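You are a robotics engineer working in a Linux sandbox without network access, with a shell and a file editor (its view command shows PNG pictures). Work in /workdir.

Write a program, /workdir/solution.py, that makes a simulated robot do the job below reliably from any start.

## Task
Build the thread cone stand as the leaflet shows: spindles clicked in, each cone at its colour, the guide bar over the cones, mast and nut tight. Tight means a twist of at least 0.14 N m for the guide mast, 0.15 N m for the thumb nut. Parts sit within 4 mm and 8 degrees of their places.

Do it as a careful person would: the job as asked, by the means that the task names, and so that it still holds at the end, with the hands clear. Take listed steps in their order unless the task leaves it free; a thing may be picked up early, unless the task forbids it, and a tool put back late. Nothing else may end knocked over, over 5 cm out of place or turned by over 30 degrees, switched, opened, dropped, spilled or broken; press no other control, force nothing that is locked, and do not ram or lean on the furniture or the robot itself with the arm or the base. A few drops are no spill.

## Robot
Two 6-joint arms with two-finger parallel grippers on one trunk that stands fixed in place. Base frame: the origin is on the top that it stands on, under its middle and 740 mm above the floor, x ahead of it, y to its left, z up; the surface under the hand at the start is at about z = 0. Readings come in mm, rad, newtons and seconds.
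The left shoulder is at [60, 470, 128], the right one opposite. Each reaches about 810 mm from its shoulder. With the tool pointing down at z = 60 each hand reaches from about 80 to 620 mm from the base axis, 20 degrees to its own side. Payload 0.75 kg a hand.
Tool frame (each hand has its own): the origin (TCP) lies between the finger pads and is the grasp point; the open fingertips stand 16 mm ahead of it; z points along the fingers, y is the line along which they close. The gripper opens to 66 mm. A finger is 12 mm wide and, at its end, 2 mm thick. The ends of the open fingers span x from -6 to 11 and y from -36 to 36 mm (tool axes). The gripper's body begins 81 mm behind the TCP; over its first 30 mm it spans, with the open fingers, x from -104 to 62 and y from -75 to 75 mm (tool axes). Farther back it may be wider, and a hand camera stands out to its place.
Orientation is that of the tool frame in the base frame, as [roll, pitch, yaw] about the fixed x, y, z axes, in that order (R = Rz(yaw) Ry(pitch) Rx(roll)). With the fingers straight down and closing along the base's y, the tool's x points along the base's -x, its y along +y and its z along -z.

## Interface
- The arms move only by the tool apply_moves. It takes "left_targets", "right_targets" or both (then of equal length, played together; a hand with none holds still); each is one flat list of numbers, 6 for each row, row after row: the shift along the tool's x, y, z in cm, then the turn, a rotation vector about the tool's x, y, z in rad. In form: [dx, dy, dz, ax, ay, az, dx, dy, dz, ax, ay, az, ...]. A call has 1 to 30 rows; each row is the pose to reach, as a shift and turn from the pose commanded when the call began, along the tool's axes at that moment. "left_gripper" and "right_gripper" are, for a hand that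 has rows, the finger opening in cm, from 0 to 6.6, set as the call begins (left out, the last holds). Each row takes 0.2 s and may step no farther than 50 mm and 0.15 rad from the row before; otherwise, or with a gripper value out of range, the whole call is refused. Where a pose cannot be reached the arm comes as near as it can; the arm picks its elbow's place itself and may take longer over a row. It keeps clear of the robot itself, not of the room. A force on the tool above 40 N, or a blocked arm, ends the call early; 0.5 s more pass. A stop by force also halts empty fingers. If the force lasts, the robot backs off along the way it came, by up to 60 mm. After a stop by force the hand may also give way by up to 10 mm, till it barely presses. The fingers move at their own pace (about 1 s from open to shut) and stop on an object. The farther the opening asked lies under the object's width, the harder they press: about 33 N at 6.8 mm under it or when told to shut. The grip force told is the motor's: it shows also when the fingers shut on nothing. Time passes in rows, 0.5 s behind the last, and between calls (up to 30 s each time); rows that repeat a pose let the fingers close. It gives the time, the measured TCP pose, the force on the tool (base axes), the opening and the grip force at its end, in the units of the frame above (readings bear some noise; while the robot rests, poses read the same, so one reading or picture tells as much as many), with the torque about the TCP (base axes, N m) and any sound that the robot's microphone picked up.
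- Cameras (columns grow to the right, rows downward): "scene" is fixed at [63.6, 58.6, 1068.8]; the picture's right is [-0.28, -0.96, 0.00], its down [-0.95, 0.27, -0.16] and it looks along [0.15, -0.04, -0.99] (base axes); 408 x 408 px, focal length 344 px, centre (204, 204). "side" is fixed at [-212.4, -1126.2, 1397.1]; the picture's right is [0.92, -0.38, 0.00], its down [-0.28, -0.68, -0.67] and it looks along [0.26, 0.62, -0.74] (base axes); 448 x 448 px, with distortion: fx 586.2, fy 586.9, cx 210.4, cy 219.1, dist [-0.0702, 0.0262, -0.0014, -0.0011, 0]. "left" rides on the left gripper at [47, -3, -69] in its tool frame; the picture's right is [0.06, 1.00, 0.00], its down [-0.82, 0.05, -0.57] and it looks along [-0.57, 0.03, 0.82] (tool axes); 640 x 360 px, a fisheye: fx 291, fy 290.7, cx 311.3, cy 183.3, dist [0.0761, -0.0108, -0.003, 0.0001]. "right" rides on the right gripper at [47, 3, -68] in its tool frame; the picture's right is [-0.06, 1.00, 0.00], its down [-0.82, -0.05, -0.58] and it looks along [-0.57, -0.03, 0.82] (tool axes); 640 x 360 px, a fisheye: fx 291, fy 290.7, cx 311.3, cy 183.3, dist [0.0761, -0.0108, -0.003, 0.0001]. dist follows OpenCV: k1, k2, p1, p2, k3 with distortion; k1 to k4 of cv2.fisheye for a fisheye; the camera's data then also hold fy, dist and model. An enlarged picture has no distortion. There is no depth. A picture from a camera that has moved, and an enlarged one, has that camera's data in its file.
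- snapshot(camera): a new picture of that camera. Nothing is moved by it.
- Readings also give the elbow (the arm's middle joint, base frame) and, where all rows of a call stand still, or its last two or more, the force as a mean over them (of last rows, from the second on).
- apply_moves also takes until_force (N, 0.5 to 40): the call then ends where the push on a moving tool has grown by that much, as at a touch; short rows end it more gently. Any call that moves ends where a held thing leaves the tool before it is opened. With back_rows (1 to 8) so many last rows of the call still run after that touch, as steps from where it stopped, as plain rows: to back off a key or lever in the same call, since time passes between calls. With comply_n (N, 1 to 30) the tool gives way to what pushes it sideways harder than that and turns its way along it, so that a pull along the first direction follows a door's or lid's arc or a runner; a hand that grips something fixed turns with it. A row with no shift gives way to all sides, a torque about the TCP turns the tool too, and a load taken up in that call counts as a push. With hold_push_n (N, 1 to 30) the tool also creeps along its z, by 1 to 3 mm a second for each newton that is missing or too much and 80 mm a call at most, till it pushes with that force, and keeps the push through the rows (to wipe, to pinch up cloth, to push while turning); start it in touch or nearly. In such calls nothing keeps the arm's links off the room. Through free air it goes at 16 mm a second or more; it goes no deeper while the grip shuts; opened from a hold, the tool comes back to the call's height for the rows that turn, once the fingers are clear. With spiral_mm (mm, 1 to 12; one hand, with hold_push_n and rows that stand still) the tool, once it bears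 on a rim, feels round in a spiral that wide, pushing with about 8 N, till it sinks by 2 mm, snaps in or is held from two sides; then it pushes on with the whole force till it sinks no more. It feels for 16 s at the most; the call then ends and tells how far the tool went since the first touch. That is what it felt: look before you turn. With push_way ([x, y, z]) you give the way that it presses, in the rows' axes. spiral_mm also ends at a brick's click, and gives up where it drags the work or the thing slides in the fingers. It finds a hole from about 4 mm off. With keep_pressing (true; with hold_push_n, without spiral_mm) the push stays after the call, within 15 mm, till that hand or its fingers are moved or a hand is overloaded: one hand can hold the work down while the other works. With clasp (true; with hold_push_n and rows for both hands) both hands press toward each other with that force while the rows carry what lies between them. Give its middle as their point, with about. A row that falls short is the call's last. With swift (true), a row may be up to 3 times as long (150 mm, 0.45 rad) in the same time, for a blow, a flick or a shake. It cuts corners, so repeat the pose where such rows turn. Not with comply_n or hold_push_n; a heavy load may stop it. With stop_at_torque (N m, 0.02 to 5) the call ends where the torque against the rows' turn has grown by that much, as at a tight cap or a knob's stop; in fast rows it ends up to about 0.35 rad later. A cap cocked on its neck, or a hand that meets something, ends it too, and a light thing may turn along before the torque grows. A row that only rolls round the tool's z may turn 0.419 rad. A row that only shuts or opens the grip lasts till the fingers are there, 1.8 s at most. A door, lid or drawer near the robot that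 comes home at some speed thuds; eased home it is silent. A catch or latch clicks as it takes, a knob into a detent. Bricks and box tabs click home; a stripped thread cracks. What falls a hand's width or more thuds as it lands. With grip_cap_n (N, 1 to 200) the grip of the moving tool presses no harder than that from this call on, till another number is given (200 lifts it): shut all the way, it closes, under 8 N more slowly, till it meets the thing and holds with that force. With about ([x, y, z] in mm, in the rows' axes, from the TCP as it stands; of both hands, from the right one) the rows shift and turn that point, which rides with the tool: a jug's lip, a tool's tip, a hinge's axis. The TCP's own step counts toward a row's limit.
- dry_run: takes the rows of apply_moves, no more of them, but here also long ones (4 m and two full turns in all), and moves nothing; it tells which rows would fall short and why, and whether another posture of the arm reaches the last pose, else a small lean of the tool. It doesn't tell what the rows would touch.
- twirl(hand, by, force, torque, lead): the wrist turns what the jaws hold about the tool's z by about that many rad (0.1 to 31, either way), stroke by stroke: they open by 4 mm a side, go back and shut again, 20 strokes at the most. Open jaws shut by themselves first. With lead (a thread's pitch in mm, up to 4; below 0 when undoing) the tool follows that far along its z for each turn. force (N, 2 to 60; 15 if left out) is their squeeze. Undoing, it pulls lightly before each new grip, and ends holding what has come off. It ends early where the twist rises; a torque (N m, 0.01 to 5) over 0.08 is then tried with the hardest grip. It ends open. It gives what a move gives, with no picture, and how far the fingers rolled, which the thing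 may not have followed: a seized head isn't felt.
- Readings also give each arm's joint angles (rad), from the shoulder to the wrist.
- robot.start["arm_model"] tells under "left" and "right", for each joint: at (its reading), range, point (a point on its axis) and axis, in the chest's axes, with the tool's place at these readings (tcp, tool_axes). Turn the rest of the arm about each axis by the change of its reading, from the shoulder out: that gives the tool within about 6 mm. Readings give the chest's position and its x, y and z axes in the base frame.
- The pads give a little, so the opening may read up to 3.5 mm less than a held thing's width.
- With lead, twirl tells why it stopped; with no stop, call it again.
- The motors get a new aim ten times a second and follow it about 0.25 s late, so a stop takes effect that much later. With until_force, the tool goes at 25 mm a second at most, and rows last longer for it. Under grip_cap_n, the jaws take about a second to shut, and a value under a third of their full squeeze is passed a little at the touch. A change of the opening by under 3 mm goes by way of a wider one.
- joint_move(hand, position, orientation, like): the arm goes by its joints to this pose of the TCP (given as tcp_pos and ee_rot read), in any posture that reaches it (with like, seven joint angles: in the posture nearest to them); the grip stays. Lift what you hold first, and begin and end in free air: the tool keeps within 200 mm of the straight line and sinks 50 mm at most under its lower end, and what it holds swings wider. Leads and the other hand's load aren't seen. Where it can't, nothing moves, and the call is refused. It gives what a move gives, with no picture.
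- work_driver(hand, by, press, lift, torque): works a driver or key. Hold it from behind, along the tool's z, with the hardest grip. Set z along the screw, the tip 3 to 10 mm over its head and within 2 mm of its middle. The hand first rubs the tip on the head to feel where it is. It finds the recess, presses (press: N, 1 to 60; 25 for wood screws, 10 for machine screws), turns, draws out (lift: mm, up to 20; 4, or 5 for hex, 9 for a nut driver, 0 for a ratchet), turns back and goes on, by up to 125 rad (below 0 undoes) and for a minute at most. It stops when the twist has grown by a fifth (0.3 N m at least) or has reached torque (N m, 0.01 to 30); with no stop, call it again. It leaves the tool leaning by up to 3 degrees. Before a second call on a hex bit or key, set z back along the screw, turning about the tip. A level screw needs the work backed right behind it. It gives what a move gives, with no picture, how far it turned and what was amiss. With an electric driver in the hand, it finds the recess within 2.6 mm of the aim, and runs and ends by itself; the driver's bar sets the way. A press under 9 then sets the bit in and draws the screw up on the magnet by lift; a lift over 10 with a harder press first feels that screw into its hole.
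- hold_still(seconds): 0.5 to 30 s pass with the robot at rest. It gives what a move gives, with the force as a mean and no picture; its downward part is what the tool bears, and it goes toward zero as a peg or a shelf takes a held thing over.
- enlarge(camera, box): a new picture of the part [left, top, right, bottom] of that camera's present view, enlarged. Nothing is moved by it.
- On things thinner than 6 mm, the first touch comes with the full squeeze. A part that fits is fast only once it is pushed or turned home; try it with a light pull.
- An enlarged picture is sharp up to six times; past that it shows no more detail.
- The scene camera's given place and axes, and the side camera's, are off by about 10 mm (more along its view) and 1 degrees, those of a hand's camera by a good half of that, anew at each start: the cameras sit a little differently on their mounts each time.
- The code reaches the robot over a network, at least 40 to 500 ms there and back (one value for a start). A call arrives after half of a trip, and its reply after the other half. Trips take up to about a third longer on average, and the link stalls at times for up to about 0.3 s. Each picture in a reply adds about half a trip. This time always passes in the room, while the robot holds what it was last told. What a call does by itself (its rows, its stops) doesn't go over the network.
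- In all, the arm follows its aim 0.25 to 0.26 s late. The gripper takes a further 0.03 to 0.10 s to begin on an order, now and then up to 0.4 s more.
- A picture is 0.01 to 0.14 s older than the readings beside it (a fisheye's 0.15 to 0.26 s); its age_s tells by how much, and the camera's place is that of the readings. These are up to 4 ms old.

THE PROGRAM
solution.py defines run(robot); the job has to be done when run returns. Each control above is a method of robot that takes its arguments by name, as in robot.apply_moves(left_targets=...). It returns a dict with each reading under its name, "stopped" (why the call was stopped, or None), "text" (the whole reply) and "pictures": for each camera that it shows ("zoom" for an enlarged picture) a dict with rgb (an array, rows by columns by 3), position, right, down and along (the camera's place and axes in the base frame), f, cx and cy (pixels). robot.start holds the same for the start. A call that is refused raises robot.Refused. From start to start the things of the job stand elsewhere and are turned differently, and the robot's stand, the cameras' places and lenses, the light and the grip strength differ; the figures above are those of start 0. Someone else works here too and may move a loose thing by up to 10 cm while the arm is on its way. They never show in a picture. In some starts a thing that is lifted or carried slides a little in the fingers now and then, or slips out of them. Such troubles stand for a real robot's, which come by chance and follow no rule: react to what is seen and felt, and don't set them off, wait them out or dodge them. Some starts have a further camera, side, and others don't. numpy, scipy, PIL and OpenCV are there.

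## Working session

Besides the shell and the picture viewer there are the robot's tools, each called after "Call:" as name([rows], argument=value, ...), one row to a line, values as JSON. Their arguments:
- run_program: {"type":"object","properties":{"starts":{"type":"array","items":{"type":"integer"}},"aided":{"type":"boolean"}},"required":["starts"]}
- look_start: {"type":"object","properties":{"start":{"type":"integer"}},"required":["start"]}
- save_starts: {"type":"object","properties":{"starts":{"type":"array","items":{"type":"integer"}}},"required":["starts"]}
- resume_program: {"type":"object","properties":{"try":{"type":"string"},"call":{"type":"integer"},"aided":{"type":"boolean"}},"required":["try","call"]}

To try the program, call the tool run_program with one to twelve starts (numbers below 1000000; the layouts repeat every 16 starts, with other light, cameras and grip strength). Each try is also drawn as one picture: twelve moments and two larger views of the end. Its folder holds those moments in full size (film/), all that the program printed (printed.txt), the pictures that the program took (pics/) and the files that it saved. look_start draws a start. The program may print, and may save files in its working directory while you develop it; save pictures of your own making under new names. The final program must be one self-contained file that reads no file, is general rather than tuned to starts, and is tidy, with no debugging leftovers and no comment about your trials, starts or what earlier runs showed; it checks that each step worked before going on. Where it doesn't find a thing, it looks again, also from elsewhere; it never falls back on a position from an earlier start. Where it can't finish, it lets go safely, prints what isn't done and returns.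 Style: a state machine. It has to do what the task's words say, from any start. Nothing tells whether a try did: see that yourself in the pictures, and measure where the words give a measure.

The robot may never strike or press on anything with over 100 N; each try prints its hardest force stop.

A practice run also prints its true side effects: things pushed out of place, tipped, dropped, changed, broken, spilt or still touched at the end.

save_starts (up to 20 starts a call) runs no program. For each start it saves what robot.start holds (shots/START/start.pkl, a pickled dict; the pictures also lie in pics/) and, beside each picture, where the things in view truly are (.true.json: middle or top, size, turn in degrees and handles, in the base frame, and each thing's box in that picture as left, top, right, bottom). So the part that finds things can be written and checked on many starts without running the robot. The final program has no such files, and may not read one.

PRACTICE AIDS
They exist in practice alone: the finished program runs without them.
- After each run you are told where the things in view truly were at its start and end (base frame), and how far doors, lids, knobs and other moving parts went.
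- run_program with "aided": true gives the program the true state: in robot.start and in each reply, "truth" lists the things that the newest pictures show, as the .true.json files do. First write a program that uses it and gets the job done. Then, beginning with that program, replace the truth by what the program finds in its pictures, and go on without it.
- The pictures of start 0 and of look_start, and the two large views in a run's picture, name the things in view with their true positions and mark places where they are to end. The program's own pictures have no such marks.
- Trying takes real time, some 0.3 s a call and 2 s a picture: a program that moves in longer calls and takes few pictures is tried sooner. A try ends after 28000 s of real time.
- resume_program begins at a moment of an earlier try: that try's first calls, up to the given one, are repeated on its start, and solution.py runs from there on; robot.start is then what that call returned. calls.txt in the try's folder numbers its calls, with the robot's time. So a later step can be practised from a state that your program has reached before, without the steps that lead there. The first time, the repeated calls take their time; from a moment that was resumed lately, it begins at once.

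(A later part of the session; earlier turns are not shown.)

Call:
run_program(starts=[111,112,113,117,118,119,120,121,122,123,124,125])

```text
start 111: the program ran to its end; ended at 1364 s after 711 calls; force stops 0; side effects: none; picture: runs/044_start111/film.png
truly, at the start (base frame, mm): cone adapter middle [192.0, 288.0, 22.0], turned 99.0 degrees; cone adapter middle [120.0, -1.0, 17.0], turned -103.0 degrees; cone adapter middle [372.0, 286.0, 26.0], turned 134.0 degrees; cone adapter middle [305.0, 176.0, 26.0], turned 122.0 degrees; overlocker cone middle [300.0, -353.0, 50.0], turned -76.0 degrees; overlocker cone middle [373.0, -415.0, 50.0], turned -75.0 degrees; overlocker cone middle [135.0, -325.0, 20.0], turned 74.0 degrees; overlocker cone middle [350.0, -265.0, 50.0], turned -90.0 degrees; thread guide bar middle [455.0, -50.0, 24.0], turned -90.0 degrees; steel spindle middle [260.0, 312.0, 53.0], turned -90.0 degrees; steel spindle middle [260.0, 267.0, 53.0], turned -90.0 degrees; steel spindle middle [260.0, 222.0, 53.0], turned -90.0 degrees; steel spindle middle [260.0, 177.0, 53.0], turned -90.0 degrees; guide mast middle [440.0, 150.0, 93.0], turned -90.0 degrees; thumb nut middle [465.0, -224.0, 17.0], turned 38.0 degrees; cone stand base middle [320.0, -40.0, 23.0], turned -90.0 degrees
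truly, at the end (base frame, mm): cone adapter middle [320.0, -90.0, 42.0], turned -79.0 degrees; cone adapter middle [320.0, -159.0, 42.0], turned -163.0 degrees; cone adapter middle [321.0, 10.0, 42.0], turned -106.0 degrees; cone adapter middle [320.0, 78.0, 42.0], turned -118.0 degrees; overlocker cone middle [320.0, 78.0, 74.0], turned -137.0 degrees; overlocker cone middle [322.0, 10.0, 74.0], turned 164.0 degrees; overlocker cone middle [320.0, -90.0, 74.0], turned 78.0 degrees; overlocker cone middle [320.0, -160.0, 74.0], turned -81.0 degrees; thread guide bar middle [320.0, -40.0, 180.0], turned -90.0 degrees; steel spindle middle [320.0, 10.0, 53.0], turned -10.0 degrees; steel spindle middle [320.0, 78.0, 53.0], turned -101.0 degrees; steel spindle middle [320.0, -90.0, 53.0], turned 2.0 degrees; steel spindle middle [320.0, -158.0, 53.0], turned -12.0 degrees; guide mast middle [320.0, -40.0, 109.0], turned -110.0 degrees; thumb nut middle [320.0, -40.0, 192.0], turned -60.0 degrees; red top middle [476.0, 468.0, 32.0], its own corners (two of the hem, then the upper outer ends) [[480.0, 389.0, 1.0], [472.0, 461.0, 1.0], [574.0, 517.0, 1.0], [399.0, 413.0, 1.0]], the middle of its top edge [498.0, 552.0, 5.0], 21% lying open
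The stand is built.

start 112: the program ran to its end; ended at 1415 s after 805 calls; force stops 0; side effects: none; picture: runs/044_start112/film.png
truly, at the start (base frame, mm): cone adapter middle [305.0, 151.0, 26.0], turned 113.0 degrees; cone adapter middle [479.0, 200.0, 26.0], turned 55.0 degrees; cone adapter middle [194.0, 151.0, 23.0], turned -73.0 degrees; cone adapter middle [480.0, 276.0, 26.0], turned -177.0 degrees; overlocker cone middle [204.0, -475.0, 41.0], turned -105.0 degrees; overlocker cone middle [368.0, -411.0, 50.0], turned -38.0 degrees; overlocker cone middle [229.0, -263.0, 50.0], turned 46.0 degrees; overlocker cone middle [342.0, -282.0, 50.0], turned -151.0 degrees; thread guide bar middle [455.0, -50.0, 24.0], turned -90.0 degrees; steel spindle middle [260.0, 312.0, 53.0], turned -90.0 degrees; steel spindle middle [260.0, 267.0, 53.0], turned -90.0 degrees; steel spindle middle [260.0, 222.0, 53.0], turned -90.0 degrees; steel spindle middle [260.0, 177.0, 53.0], turned -90.0 degrees; guide mast middle [440.0, 150.0, 93.0], turned -90.0 degrees; thumb nut middle [454.0, -215.0, 17.0], turned 178.0 degrees; cone stand base middle [320.0, -40.0, 23.0], turned -90.0 degrees
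truly, at the end (base frame, mm): cone adapter middle [320.0, -159.0, 42.0], turned -121.0 degrees; cone adapter middle [320.0, -91.0, 42.0], turned 5.0 degrees; cone adapter middle [321.0, 9.0, 42.0], turned 17.0 degrees; cone adapter middle [320.0, 77.0, 42.0], turned 153.0 degrees; overlocker cone middle [321.0, 77.0, 74.0], turned 75.0 degrees; overlocker cone middle [321.0, 9.0, 74.0], turned 41.0 degrees; overlocker cone middle [320.0, -92.0, 74.0], turned 65.0 degrees; overlocker cone middle [320.0, -160.0, 74.0], turned -42.0 degrees; thread guide bar middle [321.0, -41.0, 180.0], turned -90.0 degrees; steel spindle middle [320.0, 77.0, 53.0], turned -99.0 degrees; steel spindle middle [320.0, -91.0, 53.0], turned 57.0 degrees; steel spindle middle [320.0, 9.0, 53.0], turned 130.0 degrees; steel spindle middle [320.0, -159.0, 53.0], turned 31.0 degrees; guide mast middle [320.0, -41.0, 109.0], turned -126.0 degrees; thumb nut middle [320.0, -41.0, 192.0], turned 21.0 degrees; red top middle [476.0, 468.0, 32.0], its own corners (two of the hem, then the upper outer ends) [[480.0, 389.0, 1.0], [472.0, 461.0, 1.0], [574.0, 517.0, 1.0], [399.0, 413.0, 1.0]], the middle of its top edge [498.0, 552.0, 5.0], 21% lying open
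place: the spindle does not go onto its seat
pick: the cream cone is not where it was
The stand is built.

start 113: the program ran to its end; ended at 1416 s after 671 calls; force stops 1, the hardest at 40 N; side effects: none; picture: runs/044_start113/film.png
truly, at the start (base frame, mm): cone adapter middle [329.0, 151.0, 26.0], turned -122.0 degrees; cone adapter middle [94.0, 267.0, 17.0], turned -29.0 degrees; cone adapter middle [142.0, 177.0, 22.0], turned 160.0 degrees; cone adapter middle [145.0, 99.0, 23.0], turned 43.0 degrees; overlocker cone middle [189.0, -406.0, 50.0], turned -180.0 degrees; overlocker cone middle [318.0, -405.0, 50.0], turned -89.0 degrees; overlocker cone middle [87.0, -243.0, 20.0], turned -90.0 degrees; overlocker cone middle [300.0, -265.0, 50.0], turned -90.0 degrees; thread guide bar middle [405.0, -50.0, 24.0], turned -90.0 degrees; steel spindle middle [210.0, 312.0, 53.0], turned -90.0 degrees; steel spindle middle [210.0, 267.0, 53.0], turned -90.0 degrees; steel spindle middle [210.0, 222.0, 53.0], turned -90.0 degrees; steel spindle middle [210.0, 177.0, 53.0], turned -90.0 degrees; guide mast middle [390.0, 150.0, 93.0], turned -90.0 degrees; thumb nut middle [396.0, -215.0, 17.0], turned 175.0 degrees; cone stand base middle [270.0, -40.0, 23.0], turned -90.0 degrees
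truly, at the end (base frame, mm): cone adapter middle [270.0, 78.0, 42.0], turned -132.0 degrees; cone adapter middle [269.0, 9.0, 42.0], turned 149.0 degrees; cone adapter middle [269.0, -90.0, 42.0], turned -158.0 degrees; cone adapter middle [270.0, -159.0, 42.0], turned 61.0 degrees; overlocker cone middle [270.0, 77.0, 74.0], turned 21.0 degrees; overlocker cone middle [269.0, 9.0, 74.0], turned -179.0 degrees; overlocker cone middle [268.0, -91.0, 74.0], turned -136.0 degrees; overlocker cone middle [269.0, -159.0, 74.0], turned 170.0 degrees; thread guide bar middle [270.0, -40.0, 180.0], turned -91.0 degrees; steel spindle middle [270.0, 10.0, 53.0], turned -100.0 degrees; steel spindle middle [270.0, -90.0, 53.0], turned -139.0 degrees; steel spindle middle [270.0, 78.0, 53.0], turned 160.0 degrees; steel spindle middle [270.0, -158.0, 53.0], turned -20.0 degrees; guide mast middle [270.0, -40.0, 109.0], turned -109.0 degrees; thumb nut middle [270.0, -40.0, 192.0], turned 8.0 degrees; red top middle [426.0, 468.0, 32.0], its own corners (two of the hem, then the upper outer ends) [[430.0, 389.0, 1.0], [422.0, 461.0, 1.0], [524.0, 517.0, 1.0], [349.0, 413.0, 1.0]], the middle of its top edge [448.0, 552.0, 5.0], 21% lying open
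place: the left arm was stopped: stopped in row 3 (left hand): the force on the tool passed its limit at 40 N (the readings are from after the stop); the commanded pose is now the measured one
The stand is built.

start 117: the program ran to its end; ended at 1388 s after 822 calls; force stops 0; side effects: none; picture: runs/044_start117/film.png
truly, at the start (base frame, mm): cone adapter middle [325.0, 208.0, 26.0], turned 48.0 degrees; cone adapter middle [303.0, 374.0, 22.0], turned 148.0 degrees; cone adapter middle [305.0, 274.0, 26.0], turned 42.0 degrees; cone adapter middle [150.0, 61.0, 17.0], turned 22.0 degrees; overlocker cone middle [247.0, -411.0, 50.0], turned -177.0 degrees; overlocker cone middle [316.0, -498.0, 20.0], turned 179.0 degrees; overlocker cone middle [124.0, -294.0, 41.0], turned -29.0 degrees; overlocker cone middle [357.0, -313.0, 50.0], turned -119.0 degrees; thread guide bar middle [455.0, -50.0, 24.0], turned -90.0 degrees; steel spindle middle [260.0, 312.0, 53.0], turned -90.0 degrees; steel spindle middle [260.0, 267.0, 53.0], turned -90.0 degrees; steel spindle middle [260.0, 222.0, 53.0], turned -90.0 degrees; steel spindle middle [260.0, 177.0, 53.0], turned -90.0 degrees; guide mast middle [440.0, 150.0, 93.0], turned -90.0 degrees; thumb nut middle [430.0, -225.0, 17.0], turned -90.0 degrees; cone stand base middle [320.0, -40.0, 23.0], turned -90.0 degrees
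truly, at the end (base frame, mm): cone adapter middle [320.0, 9.0, 42.0], turned 179.0 degrees; cone adapter middle [320.0, -90.0, 42.0], turned 56.0 degrees; cone adapter middle [320.0, 79.0, 42.0], turned 143.0 degrees; cone adapter middle [319.0, -158.0, 42.0], turned -7.0 degrees; overlocker cone middle [321.0, 79.0, 74.0], turned 24.0 degrees; overlocker cone middle [320.0, 10.0, 74.0], turned -112.0 degrees; overlocker cone middle [319.0, -91.0, 74.0], turned -158.0 degrees; overlocker cone middle [318.0, -158.0, 74.0], turned -99.0 degrees; thread guide bar middle [320.0, -40.0, 180.0], turned -90.0 degrees; steel spindle middle [320.0, 10.0, 53.0], turned -14.0 degrees; steel spindle middle [320.0, 78.0, 53.0], turned -101.0 degrees; steel spindle middle [320.0, -90.0, 53.0], turned -20.0 degrees; steel spindle middle [320.0, -158.0, 53.0], turned 0.0 degrees; guide mast middle [320.0, -40.0, 109.0], turned -119.0 degrees; thumb nut middle [320.0, -40.0, 192.0], turned -48.0 degrees; red top middle [476.0, 468.0, 32.0], its own corners (two of the hem, then the upper outer ends) [[480.0, 389.0, 1.0], [472.0, 461.0, 1.0], [574.0, 517.0, 1.0], [399.0, 413.0, 1.0]], the middle of its top edge [498.0, 552.0, 5.0], 21% lying open
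pick: the red cone is not where it was
let_go: the right arm did not get there
fasten: the right arm did not get there
The stand is built.

start 118: the program ran to its end; ended at 1273 s after 720 calls; force stops 0; side effects: none; picture: runs/044_start118/film.png
truly, at the start (base frame, mm): cone adapter middle [167.0, 355.0, 17.0], turned -158.0 degrees; cone adapter middle [165.0, 79.0, 26.0], turned -28.0 degrees; cone adapter middle [143.0, 189.0, 22.0], turned 134.0 degrees; cone adapter middle [145.0, 281.0, 23.0], turned -157.0 degrees; overlocker cone middle [54.0, -326.0, 41.0], turned -141.0 degrees; overlocker cone middle [270.0, -458.0, 50.0], turned 59.0 degrees; overlocker cone middle [208.0, -329.0, 50.0], turned -175.0 degrees; overlocker cone middle [300.0, -315.0, 50.0], turned -90.0 degrees; thread guide bar middle [405.0, -100.0, 24.0], turned -90.0 degrees; steel spindle middle [210.0, 262.0, 53.0], turned -90.0 degrees; steel spindle middle [210.0, 217.0, 53.0], turned -90.0 degrees; steel spindle middle [210.0, 172.0, 53.0], turned -90.0 degrees; steel spindle middle [210.0, 127.0, 53.0], turned -90.0 degrees; guide mast middle [390.0, 100.0, 93.0], turned -90.0 degrees; thumb nut middle [411.0, -264.0, 17.0], turned -169.0 degrees; red top middle [426.0, 418.0, 32.0], its own corners (two of the hem, then the upper outer ends) [[430.0, 339.0, 1.0], [422.0, 411.0, 1.0], [524.0, 467.0, 1.0], [349.0, 363.0, 1.0]], the middle of its top edge [448.0, 502.0, 5.0], 21% lying open
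truly, at the end (base frame, mm): cone adapter middle [270.0, -41.0, 42.0], turned -27.0 degrees; cone adapter middle [270.0, -209.0, 42.0], turned -57.0 degrees; cone adapter middle [270.0, 28.0, 42.0], turned -106.0 degrees; cone adapter middle [270.0, -141.0, 42.0], turned 59.0 degrees; overlocker cone middle [270.0, 27.0, 74.0], turned 33.0 degrees; overlocker cone middle [269.0, -41.0, 74.0], turned 10.0 degrees; overlocker cone middle [269.0, -141.0, 74.0], turned -165.0 degrees; overlocker cone middle [270.0, -209.0, 74.0], turned -80.0 degrees; thread guide bar middle [271.0, -90.0, 180.0], turned 91.0 degrees; steel spindle middle [270.0, 28.0, 53.0], turned -100.0 degrees; steel spindle middle [270.0, -40.0, 53.0], turned 151.0 degrees; steel spindle middle [270.0, -140.0, 53.0], turned 10.0 degrees; steel spindle middle [270.0, -208.0, 53.0], turned -10.0 degrees; guide mast middle [270.0, -90.0, 109.0], turned -119.0 degrees; thumb nut middle [270.0, -90.0, 192.0], turned -64.0 degrees; red top middle [426.0, 418.0, 32.0], its own corners (two of the hem, then the upper outer ends) [[430.0, 339.0, 1.0], [422.0, 411.0, 1.0], [524.0, 467.0, 1.0], [349.0, 363.0, 1.0]], the middle of its top edge [448.0, 502.0, 5.0], 21% lying open
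The stand is built.

start 119: the program ran to its end; ended at 1610 s after 771 calls; force stops 0; side effects: none; picture: runs/044_start119/film.png
truly, at the start (base frame, mm): cone adapter middle [292.0, 320.0, 23.0], turned 26.0 degrees; cone adapter middle [142.0, 141.0, 22.0], turned -36.0 degrees; cone adapter middle [130.0, 351.0, 17.0], turned 77.0 degrees; cone adapter middle [157.0, 82.0, 26.0], turned 68.0 degrees; overlocker cone middle [195.0, -445.0, 50.0], turned -80.0 degrees; overlocker cone middle [277.0, -422.0, 50.0], turned -108.0 degrees; overlocker cone middle [215.0, -315.0, 50.0], turned -90.0 degrees; overlocker cone middle [300.0, -315.0, 50.0], turned -90.0 degrees; thread guide bar middle [405.0, -100.0, 24.0], turned -90.0 degrees; steel spindle middle [210.0, 262.0, 53.0], turned -90.0 degrees; steel spindle middle [210.0, 217.0, 53.0], turned -90.0 degrees; steel spindle middle [210.0, 172.0, 53.0], turned -90.0 degrees; steel spindle middle [210.0, 127.0, 53.0], turned -90.0 degrees; guide mast middle [390.0, 100.0, 93.0], turned -90.0 degrees; thumb nut middle [434.0, -288.0, 17.0], turned -177.0 degrees; red top middle [426.0, 418.0, 32.0], its own corners (two of the hem, then the upper outer ends) [[430.0, 339.0, 1.0], [422.0, 411.0, 1.0], [524.0, 467.0, 1.0], [349.0, 363.0, 1.0]], the middle of its top edge [448.0, 502.0, 5.0], 21% lying open
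truly, at the end (base frame, mm): cone adapter middle [270.0, -142.0, 42.0], turned 102.0 degrees; cone adapter middle [270.0, 27.0, 42.0], turned 78.0 degrees; cone adapter middle [270.0, -41.0, 42.0], turned -134.0 degrees; cone adapter middle [270.0, -210.0, 42.0], turned 36.0 degrees; overlocker cone middle [270.0, 27.0, 74.0], turned -179.0 degrees; overlocker cone middle [270.0, -42.0, 74.0], turned -169.0 degrees; overlocker cone middle [269.0, -143.0, 74.0], turned -80.0 degrees; overlocker cone middle [270.0, -211.0, 74.0], turned -71.0 degrees; thread guide bar middle [271.0, -92.0, 180.0], turned -90.0 degrees; steel spindle middle [270.0, 26.0, 53.0], turned -102.0 degrees; steel spindle middle [270.0, -42.0, 53.0], turned 151.0 degrees; steel spindle middle [270.0, -142.0, 53.0], turned -31.0 degrees; steel spindle middle [270.0, -210.0, 53.0], turned -10.0 degrees; guide mast middle [270.0, -92.0, 109.0], turned -111.0 degrees; thumb nut middle [270.0, -92.0, 192.0], turned -105.0 degrees; red top middle [426.0, 418.0, 32.0], its own corners (two of the hem, then the upper outer ends) [[430.0, 339.0, 1.0], [422.0, 411.0, 1.0], [524.0, 467.0, 1.0], [349.0, 363.0, 1.0]], the middle of its top edge [448.0, 502.0, 5.0], 21% lying open
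The stand is built.

start 120: the program ran to its end; ended at 1223 s after 690 calls; force stops 0; side effects: none; picture: runs/044_start120/film.png
truly, at the start (base frame, mm): cone adapter middle [192.0, 242.0, 22.0], turned 37.0 degrees; cone adapter middle [120.0, 32.0, 17.0], turned -35.0 degrees; cone adapter middle [456.0, 225.0, 26.0], turned 64.0 degrees; cone adapter middle [322.0, 237.0, 26.0], turned 7.0 degrees; overlocker cone middle [308.0, -424.0, 50.0], turned -70.0 degrees; overlocker cone middle [356.0, -339.0, 50.0], turned -69.0 degrees; overlocker cone middle [240.0, -272.0, 50.0], turned -136.0 degrees; overlocker cone middle [350.0, -265.0, 50.0], turned -90.0 degrees; thread guide bar middle [455.0, -50.0, 24.0], turned -90.0 degrees; steel spindle middle [260.0, 312.0, 53.0], turned -90.0 degrees; steel spindle middle [260.0, 267.0, 53.0], turned -90.0 degrees; steel spindle middle [260.0, 222.0, 53.0], turned -90.0 degrees; steel spindle middle [260.0, 177.0, 53.0], turned -90.0 degrees; guide mast middle [440.0, 150.0, 93.0], turned -90.0 degrees; thumb nut middle [469.0, -238.0, 17.0], turned 47.0 degrees; cone stand base middle [320.0, -40.0, 23.0], turned -90.0 degrees
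truly, at the end (base frame, mm): cone adapter middle [320.0, -91.0, 42.0], turned -146.0 degrees; cone adapter middle [319.0, -160.0, 42.0], turned -101.0 degrees; cone adapter middle [321.0, 77.0, 42.0], turned 45.0 degrees; cone adapter middle [320.0, 8.0, 42.0], turned 135.0 degrees; overlocker cone middle [321.0, 77.0, 74.0], turned -121.0 degrees; overlocker cone middle [320.0, 7.0, 74.0], turned 140.0 degrees; overlocker cone middle [321.0, -91.0, 74.0], turned -117.0 degrees; overlocker cone middle [319.0, -160.0, 74.0], turned -110.0 degrees; thread guide bar middle [320.0, -41.0, 180.0], turned -91.0 degrees; steel spindle middle [320.0, 77.0, 53.0], turned -90.0 degrees; steel spindle middle [320.0, -91.0, 53.0], turned 148.0 degrees; steel spindle middle [320.0, 9.0, 53.0], turned 120.0 degrees; steel spindle middle [320.0, -159.0, 53.0], turned 0.0 degrees; guide mast middle [320.0, -41.0, 109.0], turned -109.0 degrees; thumb nut middle [320.0, -41.0, 192.0], turned 100.0 degrees; red top middle [476.0, 468.0, 32.0], its own corners (two of the hem, then the upper outer ends) [[480.0, 389.0, 1.0], [472.0, 461.0, 1.0], [574.0, 517.0, 1.0], [399.0, 413.0, 1.0]], the middle of its top edge [498.0, 552.0, 5.0], 21% lying open
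The stand is built.

start 121: the program ran to its end; ended at 1286 s after 734 calls; force stops 0; side effects: none; picture: runs/044_start121/film.png
truly, at the start (base frame, mm): cone adapter middle [496.0, 189.0, 26.0], turned 44.0 degrees; cone adapter middle [229.0, -127.0, 26.0], turned -175.0 degrees; cone adapter middle [337.0, 129.0, 26.0], turned -105.0 degrees; cone adapter middle [191.0, 61.0, 22.0], turned -162.0 degrees; overlocker cone middle [270.0, -448.0, 50.0], turned -103.0 degrees; overlocker cone middle [383.0, -413.0, 50.0], turned 27.0 degrees; overlocker cone middle [173.0, -288.0, 41.0], turned -137.0 degrees; overlocker cone middle [343.0, -289.0, 50.0], turned 81.0 degrees; thread guide bar middle [455.0, -100.0, 24.0], turned -90.0 degrees; steel spindle middle [260.0, 262.0, 53.0], turned -90.0 degrees; steel spindle middle [260.0, 217.0, 53.0], turned -90.0 degrees; steel spindle middle [260.0, 172.0, 53.0], turned -90.0 degrees; steel spindle middle [260.0, 127.0, 53.0], turned -90.0 degrees; guide mast middle [440.0, 100.0, 93.0], turned -90.0 degrees; thumb nut middle [402.0, -177.0, 17.0], turned -28.0 degrees; cone stand base middle [320.0, -90.0, 23.0], turned -90.0 degrees
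truly, at the end (base frame, mm): cone adapter middle [320.0, 27.0, 42.0], turned 14.0 degrees; cone adapter middle [320.0, -209.0, 42.0], turned 155.0 degrees; cone adapter middle [320.0, -40.0, 42.0], turned -24.0 degrees; cone adapter middle [319.0, -141.0, 42.0], turned -163.0 degrees; overlocker cone middle [320.0, 28.0, 74.0], turned -92.0 degrees; overlocker cone middle [319.0, -40.0, 74.0], turned -21.0 degrees; overlocker cone middle [319.0, -142.0, 74.0], turned -127.0 degrees; overlocker cone middle [320.0, -209.0, 74.0], turned 87.0 degrees; thread guide bar middle [319.0, -92.0, 180.0], turned -90.0 degrees; steel spindle middle [320.0, 27.0, 53.0], turned -100.0 degrees; steel spindle middle [320.0, -41.0, 53.0], turned 137.0 degrees; steel spindle middle [319.0, -141.0, 53.0], turned 4.0 degrees; steel spindle middle [319.0, -209.0, 53.0], turned 13.0 degrees; guide mast middle [320.0, -91.0, 109.0], turned -90.0 degrees; thumb nut middle [320.0, -91.0, 192.0], turned 54.0 degrees; red top middle [476.0, 418.0, 32.0], its own corners (two of the hem, then the upper outer ends) [[480.0, 339.0, 1.0], [472.0, 411.0, 1.0], [574.0, 467.0, 1.0], [399.0, 363.0, 1.0]], the middle of its top edge [498.0, 502.0, 5.0], 21% lying open
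pick: the amber cone is not where it was
The stand is built.

start 122: the program ran to its end; ended at 1432 s after 671 calls; force stops 1, the hardest at 40 N; side effects: none; picture: runs/044_start122/film.png
truly, at the start (base frame, mm): cone adapter middle [360.0, 287.0, 26.0], turned 116.0 degrees; cone adapter middle [316.0, 116.0, 26.0], turned 85.0 degrees; cone adapter middle [161.0, 198.0, 26.0], turned -62.0 degrees; cone adapter middle [161.0, 295.0, 26.0], turned -136.0 degrees; overlocker cone middle [200.0, -441.0, 50.0], turned -104.0 degrees; overlocker cone middle [286.0, -469.0, 50.0], turned -56.0 degrees; overlocker cone middle [178.0, -310.0, 50.0], turned 171.0 degrees; overlocker cone middle [315.0, -296.0, 50.0], turned 149.0 degrees; thread guide bar middle [405.0, -100.0, 24.0], turned -90.0 degrees; steel spindle middle [210.0, 262.0, 53.0], turned -90.0 degrees; steel spindle middle [210.0, 217.0, 53.0], turned -90.0 degrees; steel spindle middle [210.0, 172.0, 53.0], turned -90.0 degrees; steel spindle middle [210.0, 127.0, 53.0], turned -90.0 degrees; guide mast middle [390.0, 100.0, 93.0], turned -90.0 degrees; thumb nut middle [362.0, -233.0, 17.0], turned -70.0 degrees; cone stand base middle [270.0, -90.0, 23.0], turned -90.0 degrees
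truly, at the end (base frame, mm): cone adapter middle [271.0, 28.0, 42.0], turned -24.0 degrees; cone adapter middle [270.0, -208.0, 42.0], turned -174.0 degrees; cone adapter middle [270.0, -140.0, 42.0], turned 29.0 degrees; cone adapter middle [270.0, -40.0, 42.0], turned 5.0 degrees; overlocker cone middle [271.0, 29.0, 74.0], turned 149.0 degrees; overlocker cone middle [271.0, -40.0, 74.0], turned -106.0 degrees; overlocker cone middle [269.0, -140.0, 74.0], turned -179.0 degrees; overlocker cone middle [270.0, -207.0, 74.0], turned -81.0 degrees; thread guide bar middle [270.0, -90.0, 180.0], turned 90.0 degrees; steel spindle middle [270.0, 28.0, 53.0], turned -100.0 degrees; steel spindle middle [270.0, -40.0, 53.0], turned 162.0 degrees; steel spindle middle [270.0, -140.0, 53.0], turned 11.0 degrees; steel spindle middle [270.0, -208.0, 53.0], turned 1.0 degrees; guide mast middle [270.0, -90.0, 109.0], turned -119.0 degrees; thumb nut middle [270.0, -90.0, 192.0], turned 134.0 degrees; red top middle [426.0, 418.0, 32.0], its own corners (two of the hem, then the upper outer ends) [[430.0, 339.0, 1.0], [422.0, 411.0, 1.0], [524.0, 467.0, 1.0], [349.0, 363.0, 1.0]], the middle of its top edge [448.0, 502.0, 5.0], 21% lying open
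place: the left arm was stopped: stopped in row 4 (left hand): the force on the tool passed its limit at 40 N (the readings are from after the stop); the commanded pose is now the measured one
The stand is built.

start 123: the program ran to its end; ended at 1206 s after 670 calls; force stops 0; side effects: none; picture: runs/044_start123/film.png
truly, at the start (base frame, mm): cone adapter middle [99.0, 319.0, 17.0], turned 137.0 degrees; cone adapter middle [162.0, -21.0, 26.0], turned -19.0 degrees; cone adapter middle [410.0, 151.0, 26.0], turned 117.0 degrees; cone adapter middle [162.0, 97.0, 26.0], turned -62.0 degrees; overlocker cone middle [215.0, -450.0, 50.0], turned -74.0 degrees; overlocker cone middle [309.0, -400.0, 50.0], turned 170.0 degrees; overlocker cone middle [173.0, -293.0, 50.0], turned 25.0 degrees; overlocker cone middle [317.0, -285.0, 50.0], turned -83.0 degrees; thread guide bar middle [405.0, -100.0, 24.0], turned -90.0 degrees; steel spindle middle [210.0, 262.0, 53.0], turned -90.0 degrees; steel spindle middle [210.0, 217.0, 53.0], turned -90.0 degrees; steel spindle middle [210.0, 172.0, 53.0], turned -90.0 degrees; steel spindle middle [210.0, 127.0, 53.0], turned -90.0 degrees; guide mast middle [390.0, 100.0, 93.0], turned -90.0 degrees; thumb nut middle [356.0, -173.0, 17.0], turned -21.0 degrees; red top middle [426.0, 418.0, 32.0], its own corners (two of the hem, then the upper outer ends) [[430.0, 339.0, 1.0], [422.0, 411.0, 1.0], [524.0, 467.0, 1.0], [349.0, 363.0, 1.0]], the middle of its top edge [448.0, 502.0, 5.0], 21% lying open
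truly, at the end (base frame, mm): cone adapter middle [269.0, -40.0, 42.0], turned -45.0 degrees; cone adapter middle [269.0, -208.0, 42.0], turned -39.0 degrees; cone adapter middle [270.0, 28.0, 42.0], turned 97.0 degrees; cone adapter middle [270.0, -140.0, 42.0], turned 17.0 degrees; overlocker cone middle [270.0, 28.0, 74.0], turned -135.0 degrees; overlocker cone middle [269.0, -41.0, 74.0], turned 99.0 degrees; overlocker cone middle [271.0, -140.0, 74.0], turned 25.0 degrees; overlocker cone middle [271.0, -208.0, 74.0], turned -74.0 degrees; thread guide bar middle [269.0, -91.0, 180.0], turned 90.0 degrees; steel spindle middle [270.0, 28.0, 53.0], turned -101.0 degrees; steel spindle middle [270.0, -40.0, 53.0], turned 162.0 degrees; steel spindle middle [270.0, -140.0, 53.0], turned 11.0 degrees; steel spindle middle [270.0, -208.0, 53.0], turned 22.0 degrees; guide mast middle [270.0, -90.0, 109.0], turned -120.0 degrees; thumb nut middle [270.0, -90.0, 192.0], turned -179.0 degrees; red top middle [426.0, 418.0, 32.0], its own corners (two of the hem, then the upper outer ends) [[430.0, 339.0, 1.0], [422.0, 411.0, 1.0], [524.0, 467.0, 1.0], [349.0, 363.0, 1.0]], the middle of its top edge [448.0, 502.0, 5.0], 21% lying open
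The stand is built.

start 124: the program ran to its end; ended at 1540 s after 810 calls; force stops 0; side effects: none; picture: runs/044_start124/film.png
truly, at the start (base frame, mm): cone adapter middle [170.0, 271.0, 26.0], turned -95.0 degrees; cone adapter middle [171.0, -71.0, 26.0], turned 94.0 degrees; cone adapter middle [239.0, 306.0, 26.0], turned -3.0 degrees; cone adapter middle [45.0, 314.0, 17.0], turned -6.0 degrees; overlocker cone middle [202.0, -550.0, 20.0], turned 5.0 degrees; overlocker cone middle [315.0, -472.0, 50.0], turned -132.0 degrees; overlocker cone middle [173.0, -337.0, 50.0], turned -170.0 degrees; overlocker cone middle [334.0, -334.0, 50.0], turned -32.0 degrees; thread guide bar middle [405.0, -100.0, 24.0], turned -90.0 degrees; steel spindle middle [210.0, 262.0, 53.0], turned -90.0 degrees; steel spindle middle [210.0, 217.0, 53.0], turned -90.0 degrees; steel spindle middle [210.0, 172.0, 53.0], turned -90.0 degrees; steel spindle middle [210.0, 127.0, 53.0], turned -90.0 degrees; guide mast middle [390.0, 100.0, 93.0], turned -90.0 degrees; thumb nut middle [431.0, -262.0, 17.0], turned 159.0 degrees; red top middle [426.0, 418.0, 32.0], its own corners (two of the hem, then the upper outer ends) [[430.0, 339.0, 1.0], [422.0, 411.0, 1.0], [524.0, 467.0, 1.0], [349.0, 363.0, 1.0]], the middle of its top edge [448.0, 502.0, 5.0], 21% lying open
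truly, at the end (base frame, mm): cone adapter middle [270.0, -141.0, 42.0], turned 154.0 degrees; cone adapter middle [270.0, -209.0, 42.0], turned 72.0 degrees; cone adapter middle [270.0, 27.0, 42.0], turned 76.0 degrees; cone adapter middle [270.0, -41.0, 42.0], turned 161.0 degrees; overlocker cone middle [270.0, 28.0, 74.0], turned 33.0 degrees; overlocker cone middle [271.0, -42.0, 74.0], turned 177.0 degrees; overlocker cone middle [270.0, -141.0, 74.0], turned -43.0 degrees; overlocker cone middle [270.0, -209.0, 74.0], turned -13.0 degrees; thread guide bar middle [270.0, -90.0, 180.0], turned -90.0 degrees; steel spindle middle [270.0, 28.0, 53.0], turned -98.0 degrees; steel spindle middle [270.0, -40.0, 53.0], turned 151.0 degrees; steel spindle middle [270.0, -140.0, 53.0], turned 11.0 degrees; steel spindle middle [269.0, -208.0, 53.0], turned 12.0 degrees; guide mast middle [270.0, -90.0, 109.0], turned -112.0 degrees; thumb nut middle [270.0, -90.0, 192.0], turned -20.0 degrees; red top middle [426.0, 418.0, 32.0], its own corners (two of the hem, then the upper outer ends) [[430.0, 339.0, 1.0], [422.0, 411.0, 1.0], [524.0, 467.0, 1.0], [349.0, 363.0, 1.0]], the middle of its top edge [448.0, 502.0, 5.0], 21% lying open
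place: the right arm was stopped: stopped in row 25 (right hand): the held thing left the tool; the commanded pose is now the measured one
The stand is built.

start 125: the program ran to its end; ended at 1487 s after 770 calls; force stops 0; side effects: none; picture: runs/044_start125/film.png
truly, at the start (base frame, mm): cone adapter middle [389.0, 262.0, 26.0], turned -157.0 degrees; cone adapter middle [447.0, 171.0, 26.0], turned 54.0 degrees; cone adapter middle [159.0, 14.0, 26.0], turned 159.0 degrees; cone adapter middle [259.0, 356.0, 17.0], turned 23.0 degrees; overlocker cone middle [195.0, -457.0, 50.0], turned -135.0 degrees; overlocker cone middle [327.0, -402.0, 50.0], turned 116.0 degrees; overlocker cone middle [191.0, -338.0, 50.0], turned 150.0 degrees; overlocker cone middle [313.0, -290.0, 50.0], turned 155.0 degrees; thread guide bar middle [405.0, -100.0, 24.0], turned -90.0 degrees; steel spindle middle [210.0, 262.0, 53.0], turned -90.0 degrees; steel spindle middle [210.0, 217.0, 53.0], turned -90.0 degrees; steel spindle middle [210.0, 172.0, 53.0], turned -90.0 degrees; steel spindle middle [210.0, 127.0, 53.0], turned -90.0 degrees; guide mast middle [390.0, 100.0, 93.0], turned -90.0 degrees; thumb nut middle [445.0, -245.0, 17.0], turned 177.0 degrees; cone stand base middle [270.0, -90.0, 23.0], turned -90.0 degrees
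truly, at the end (base frame, mm): cone adapter middle [270.0, -41.0, 42.0], turned -8.0 degrees; cone adapter middle [270.0, 27.0, 42.0], turned 24.0 degrees; cone adapter middle [269.0, -209.0, 42.0], turned 128.0 degrees; cone adapter middle [270.0, -141.0, 42.0], turned 63.0 degrees; overlocker cone middle [271.0, 26.0, 74.0], turned 95.0 degrees; overlocker cone middle [270.0, -42.0, 74.0], turned 58.0 degrees; overlocker cone middle [270.0, -141.0, 74.0], turned -177.0 degrees; overlocker cone middle [269.0, -210.0, 74.0], turned -176.0 degrees; thread guide bar middle [270.0, -91.0, 180.0], turned -90.0 degrees; steel spindle middle [270.0, 27.0, 53.0], turned -112.0 degrees; steel spindle middle [270.0, -41.0, 53.0], turned 140.0 degrees; steel spindle middle [270.0, -141.0, 53.0], turned -30.0 degrees; steel spindle middle [270.0, -209.0, 53.0], turned 9.0 degrees; guide mast middle [270.0, -91.0, 109.0], turned 114.0 degrees; thumb nut middle [270.0, -91.0, 192.0], turned 23.0 degrees; red top middle [426.0, 418.0, 32.0], its own corners (two of the hem, then the upper outer ends) [[430.0, 339.0, 1.0], [422.0, 411.0, 1.0], [524.0, 467.0, 1.0], [349.0, 363.0, 1.0]], the middle of its top edge [448.0, 502.0, 5.0], 21% lying open
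pick: the mast does not show in the fingers
place: the mast does not show in the fingers
carry_on: the mast does not show in the fingers
carry_on: the mast does not show in the fingers
carry_on: the mast does not show in the fingers
put_away: the mast does not show in the fingers
place: the right arm was stopped: stopped in row 8 (right hand): the held thing left the tool; the commanded pose is now the measured one
pick: the nut is not where it was
The stand is built.
```

```bash
cd /workdir; ls runs/044_start117 runs/044_start117/film; ls runs/044_start117/pics | head -5; cat runs/044_start117/printed.txt; head -3 runs/044_start117/calls.txt; grep -c . runs/044_start117/calls.txt; grep -v "s apply_moves$\|s enlarge$\|s snapshot$" runs/044_start1{13,22,17,24,25}/calls.txt | head -20
```

```text
runs/044_start117:
calls.txt
film
film.png
pics
printed.txt
solution.py

runs/044_start117/film:
00_0s.png
01_70s.png
02_117s.png
03_191s.png
04_274s.png
05_382s.png
06_537s.png
07_747s.png
08_920s.png
09_1085s.png
10_1267s.png
11_1388s.png
000_left.json
000_left.png
000_right.json
000_right.png
000_scene.json
pick: the red cone is not where it was
let_go: the right arm did not get there
fasten: the right arm did not get there
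The stand is built.
1 1.1 s joint_move
2 6.3 s apply_moves
3 7.1 s joint_move
822
runs/044_start113/calls.txt:1 1.2 s joint_move
runs/044_start113/calls.txt:3 7.7 s joint_move
runs/044_start113/calls.txt:23 72.1 s dry_run
runs/044_start113/calls.txt:26 78.4 s dry_run
runs/044_start113/calls.txt:39 118.0 s dry_run
runs/044_start113/calls.txt:42 123.9 s dry_run
runs/044_start113/calls.txt:72 180.6 s joint_move
runs/044_start113/calls.txt:150 382.5 s joint_move
runs/044_start113/calls.txt:159 399.9 s dry_run
runs/044_start113/calls.txt:183 453.2 s dry_run
runs/044_start113/calls.txt:250 572.7 s dry_run
runs/044_start113/calls.txt:252 579.8 s dry_run
runs/044_start113/calls.txt:269 602.6 s dry_run
runs/044_start113/calls.txt:273 610.9 s dry_run
runs/044_start113/calls.txt:276 621.4 s dry_run
runs/044_start113/calls.txt:278 628.6 s dry_run
runs/044_start113/calls.txt:282 633.6 s dry_run
runs/044_start113/calls.txt:284 635.6 s dry_run
runs/044_start113/calls.txt:287 639.4 s dry_run
runs/044_start113/calls.txt:290 643.2 s dry_run
```

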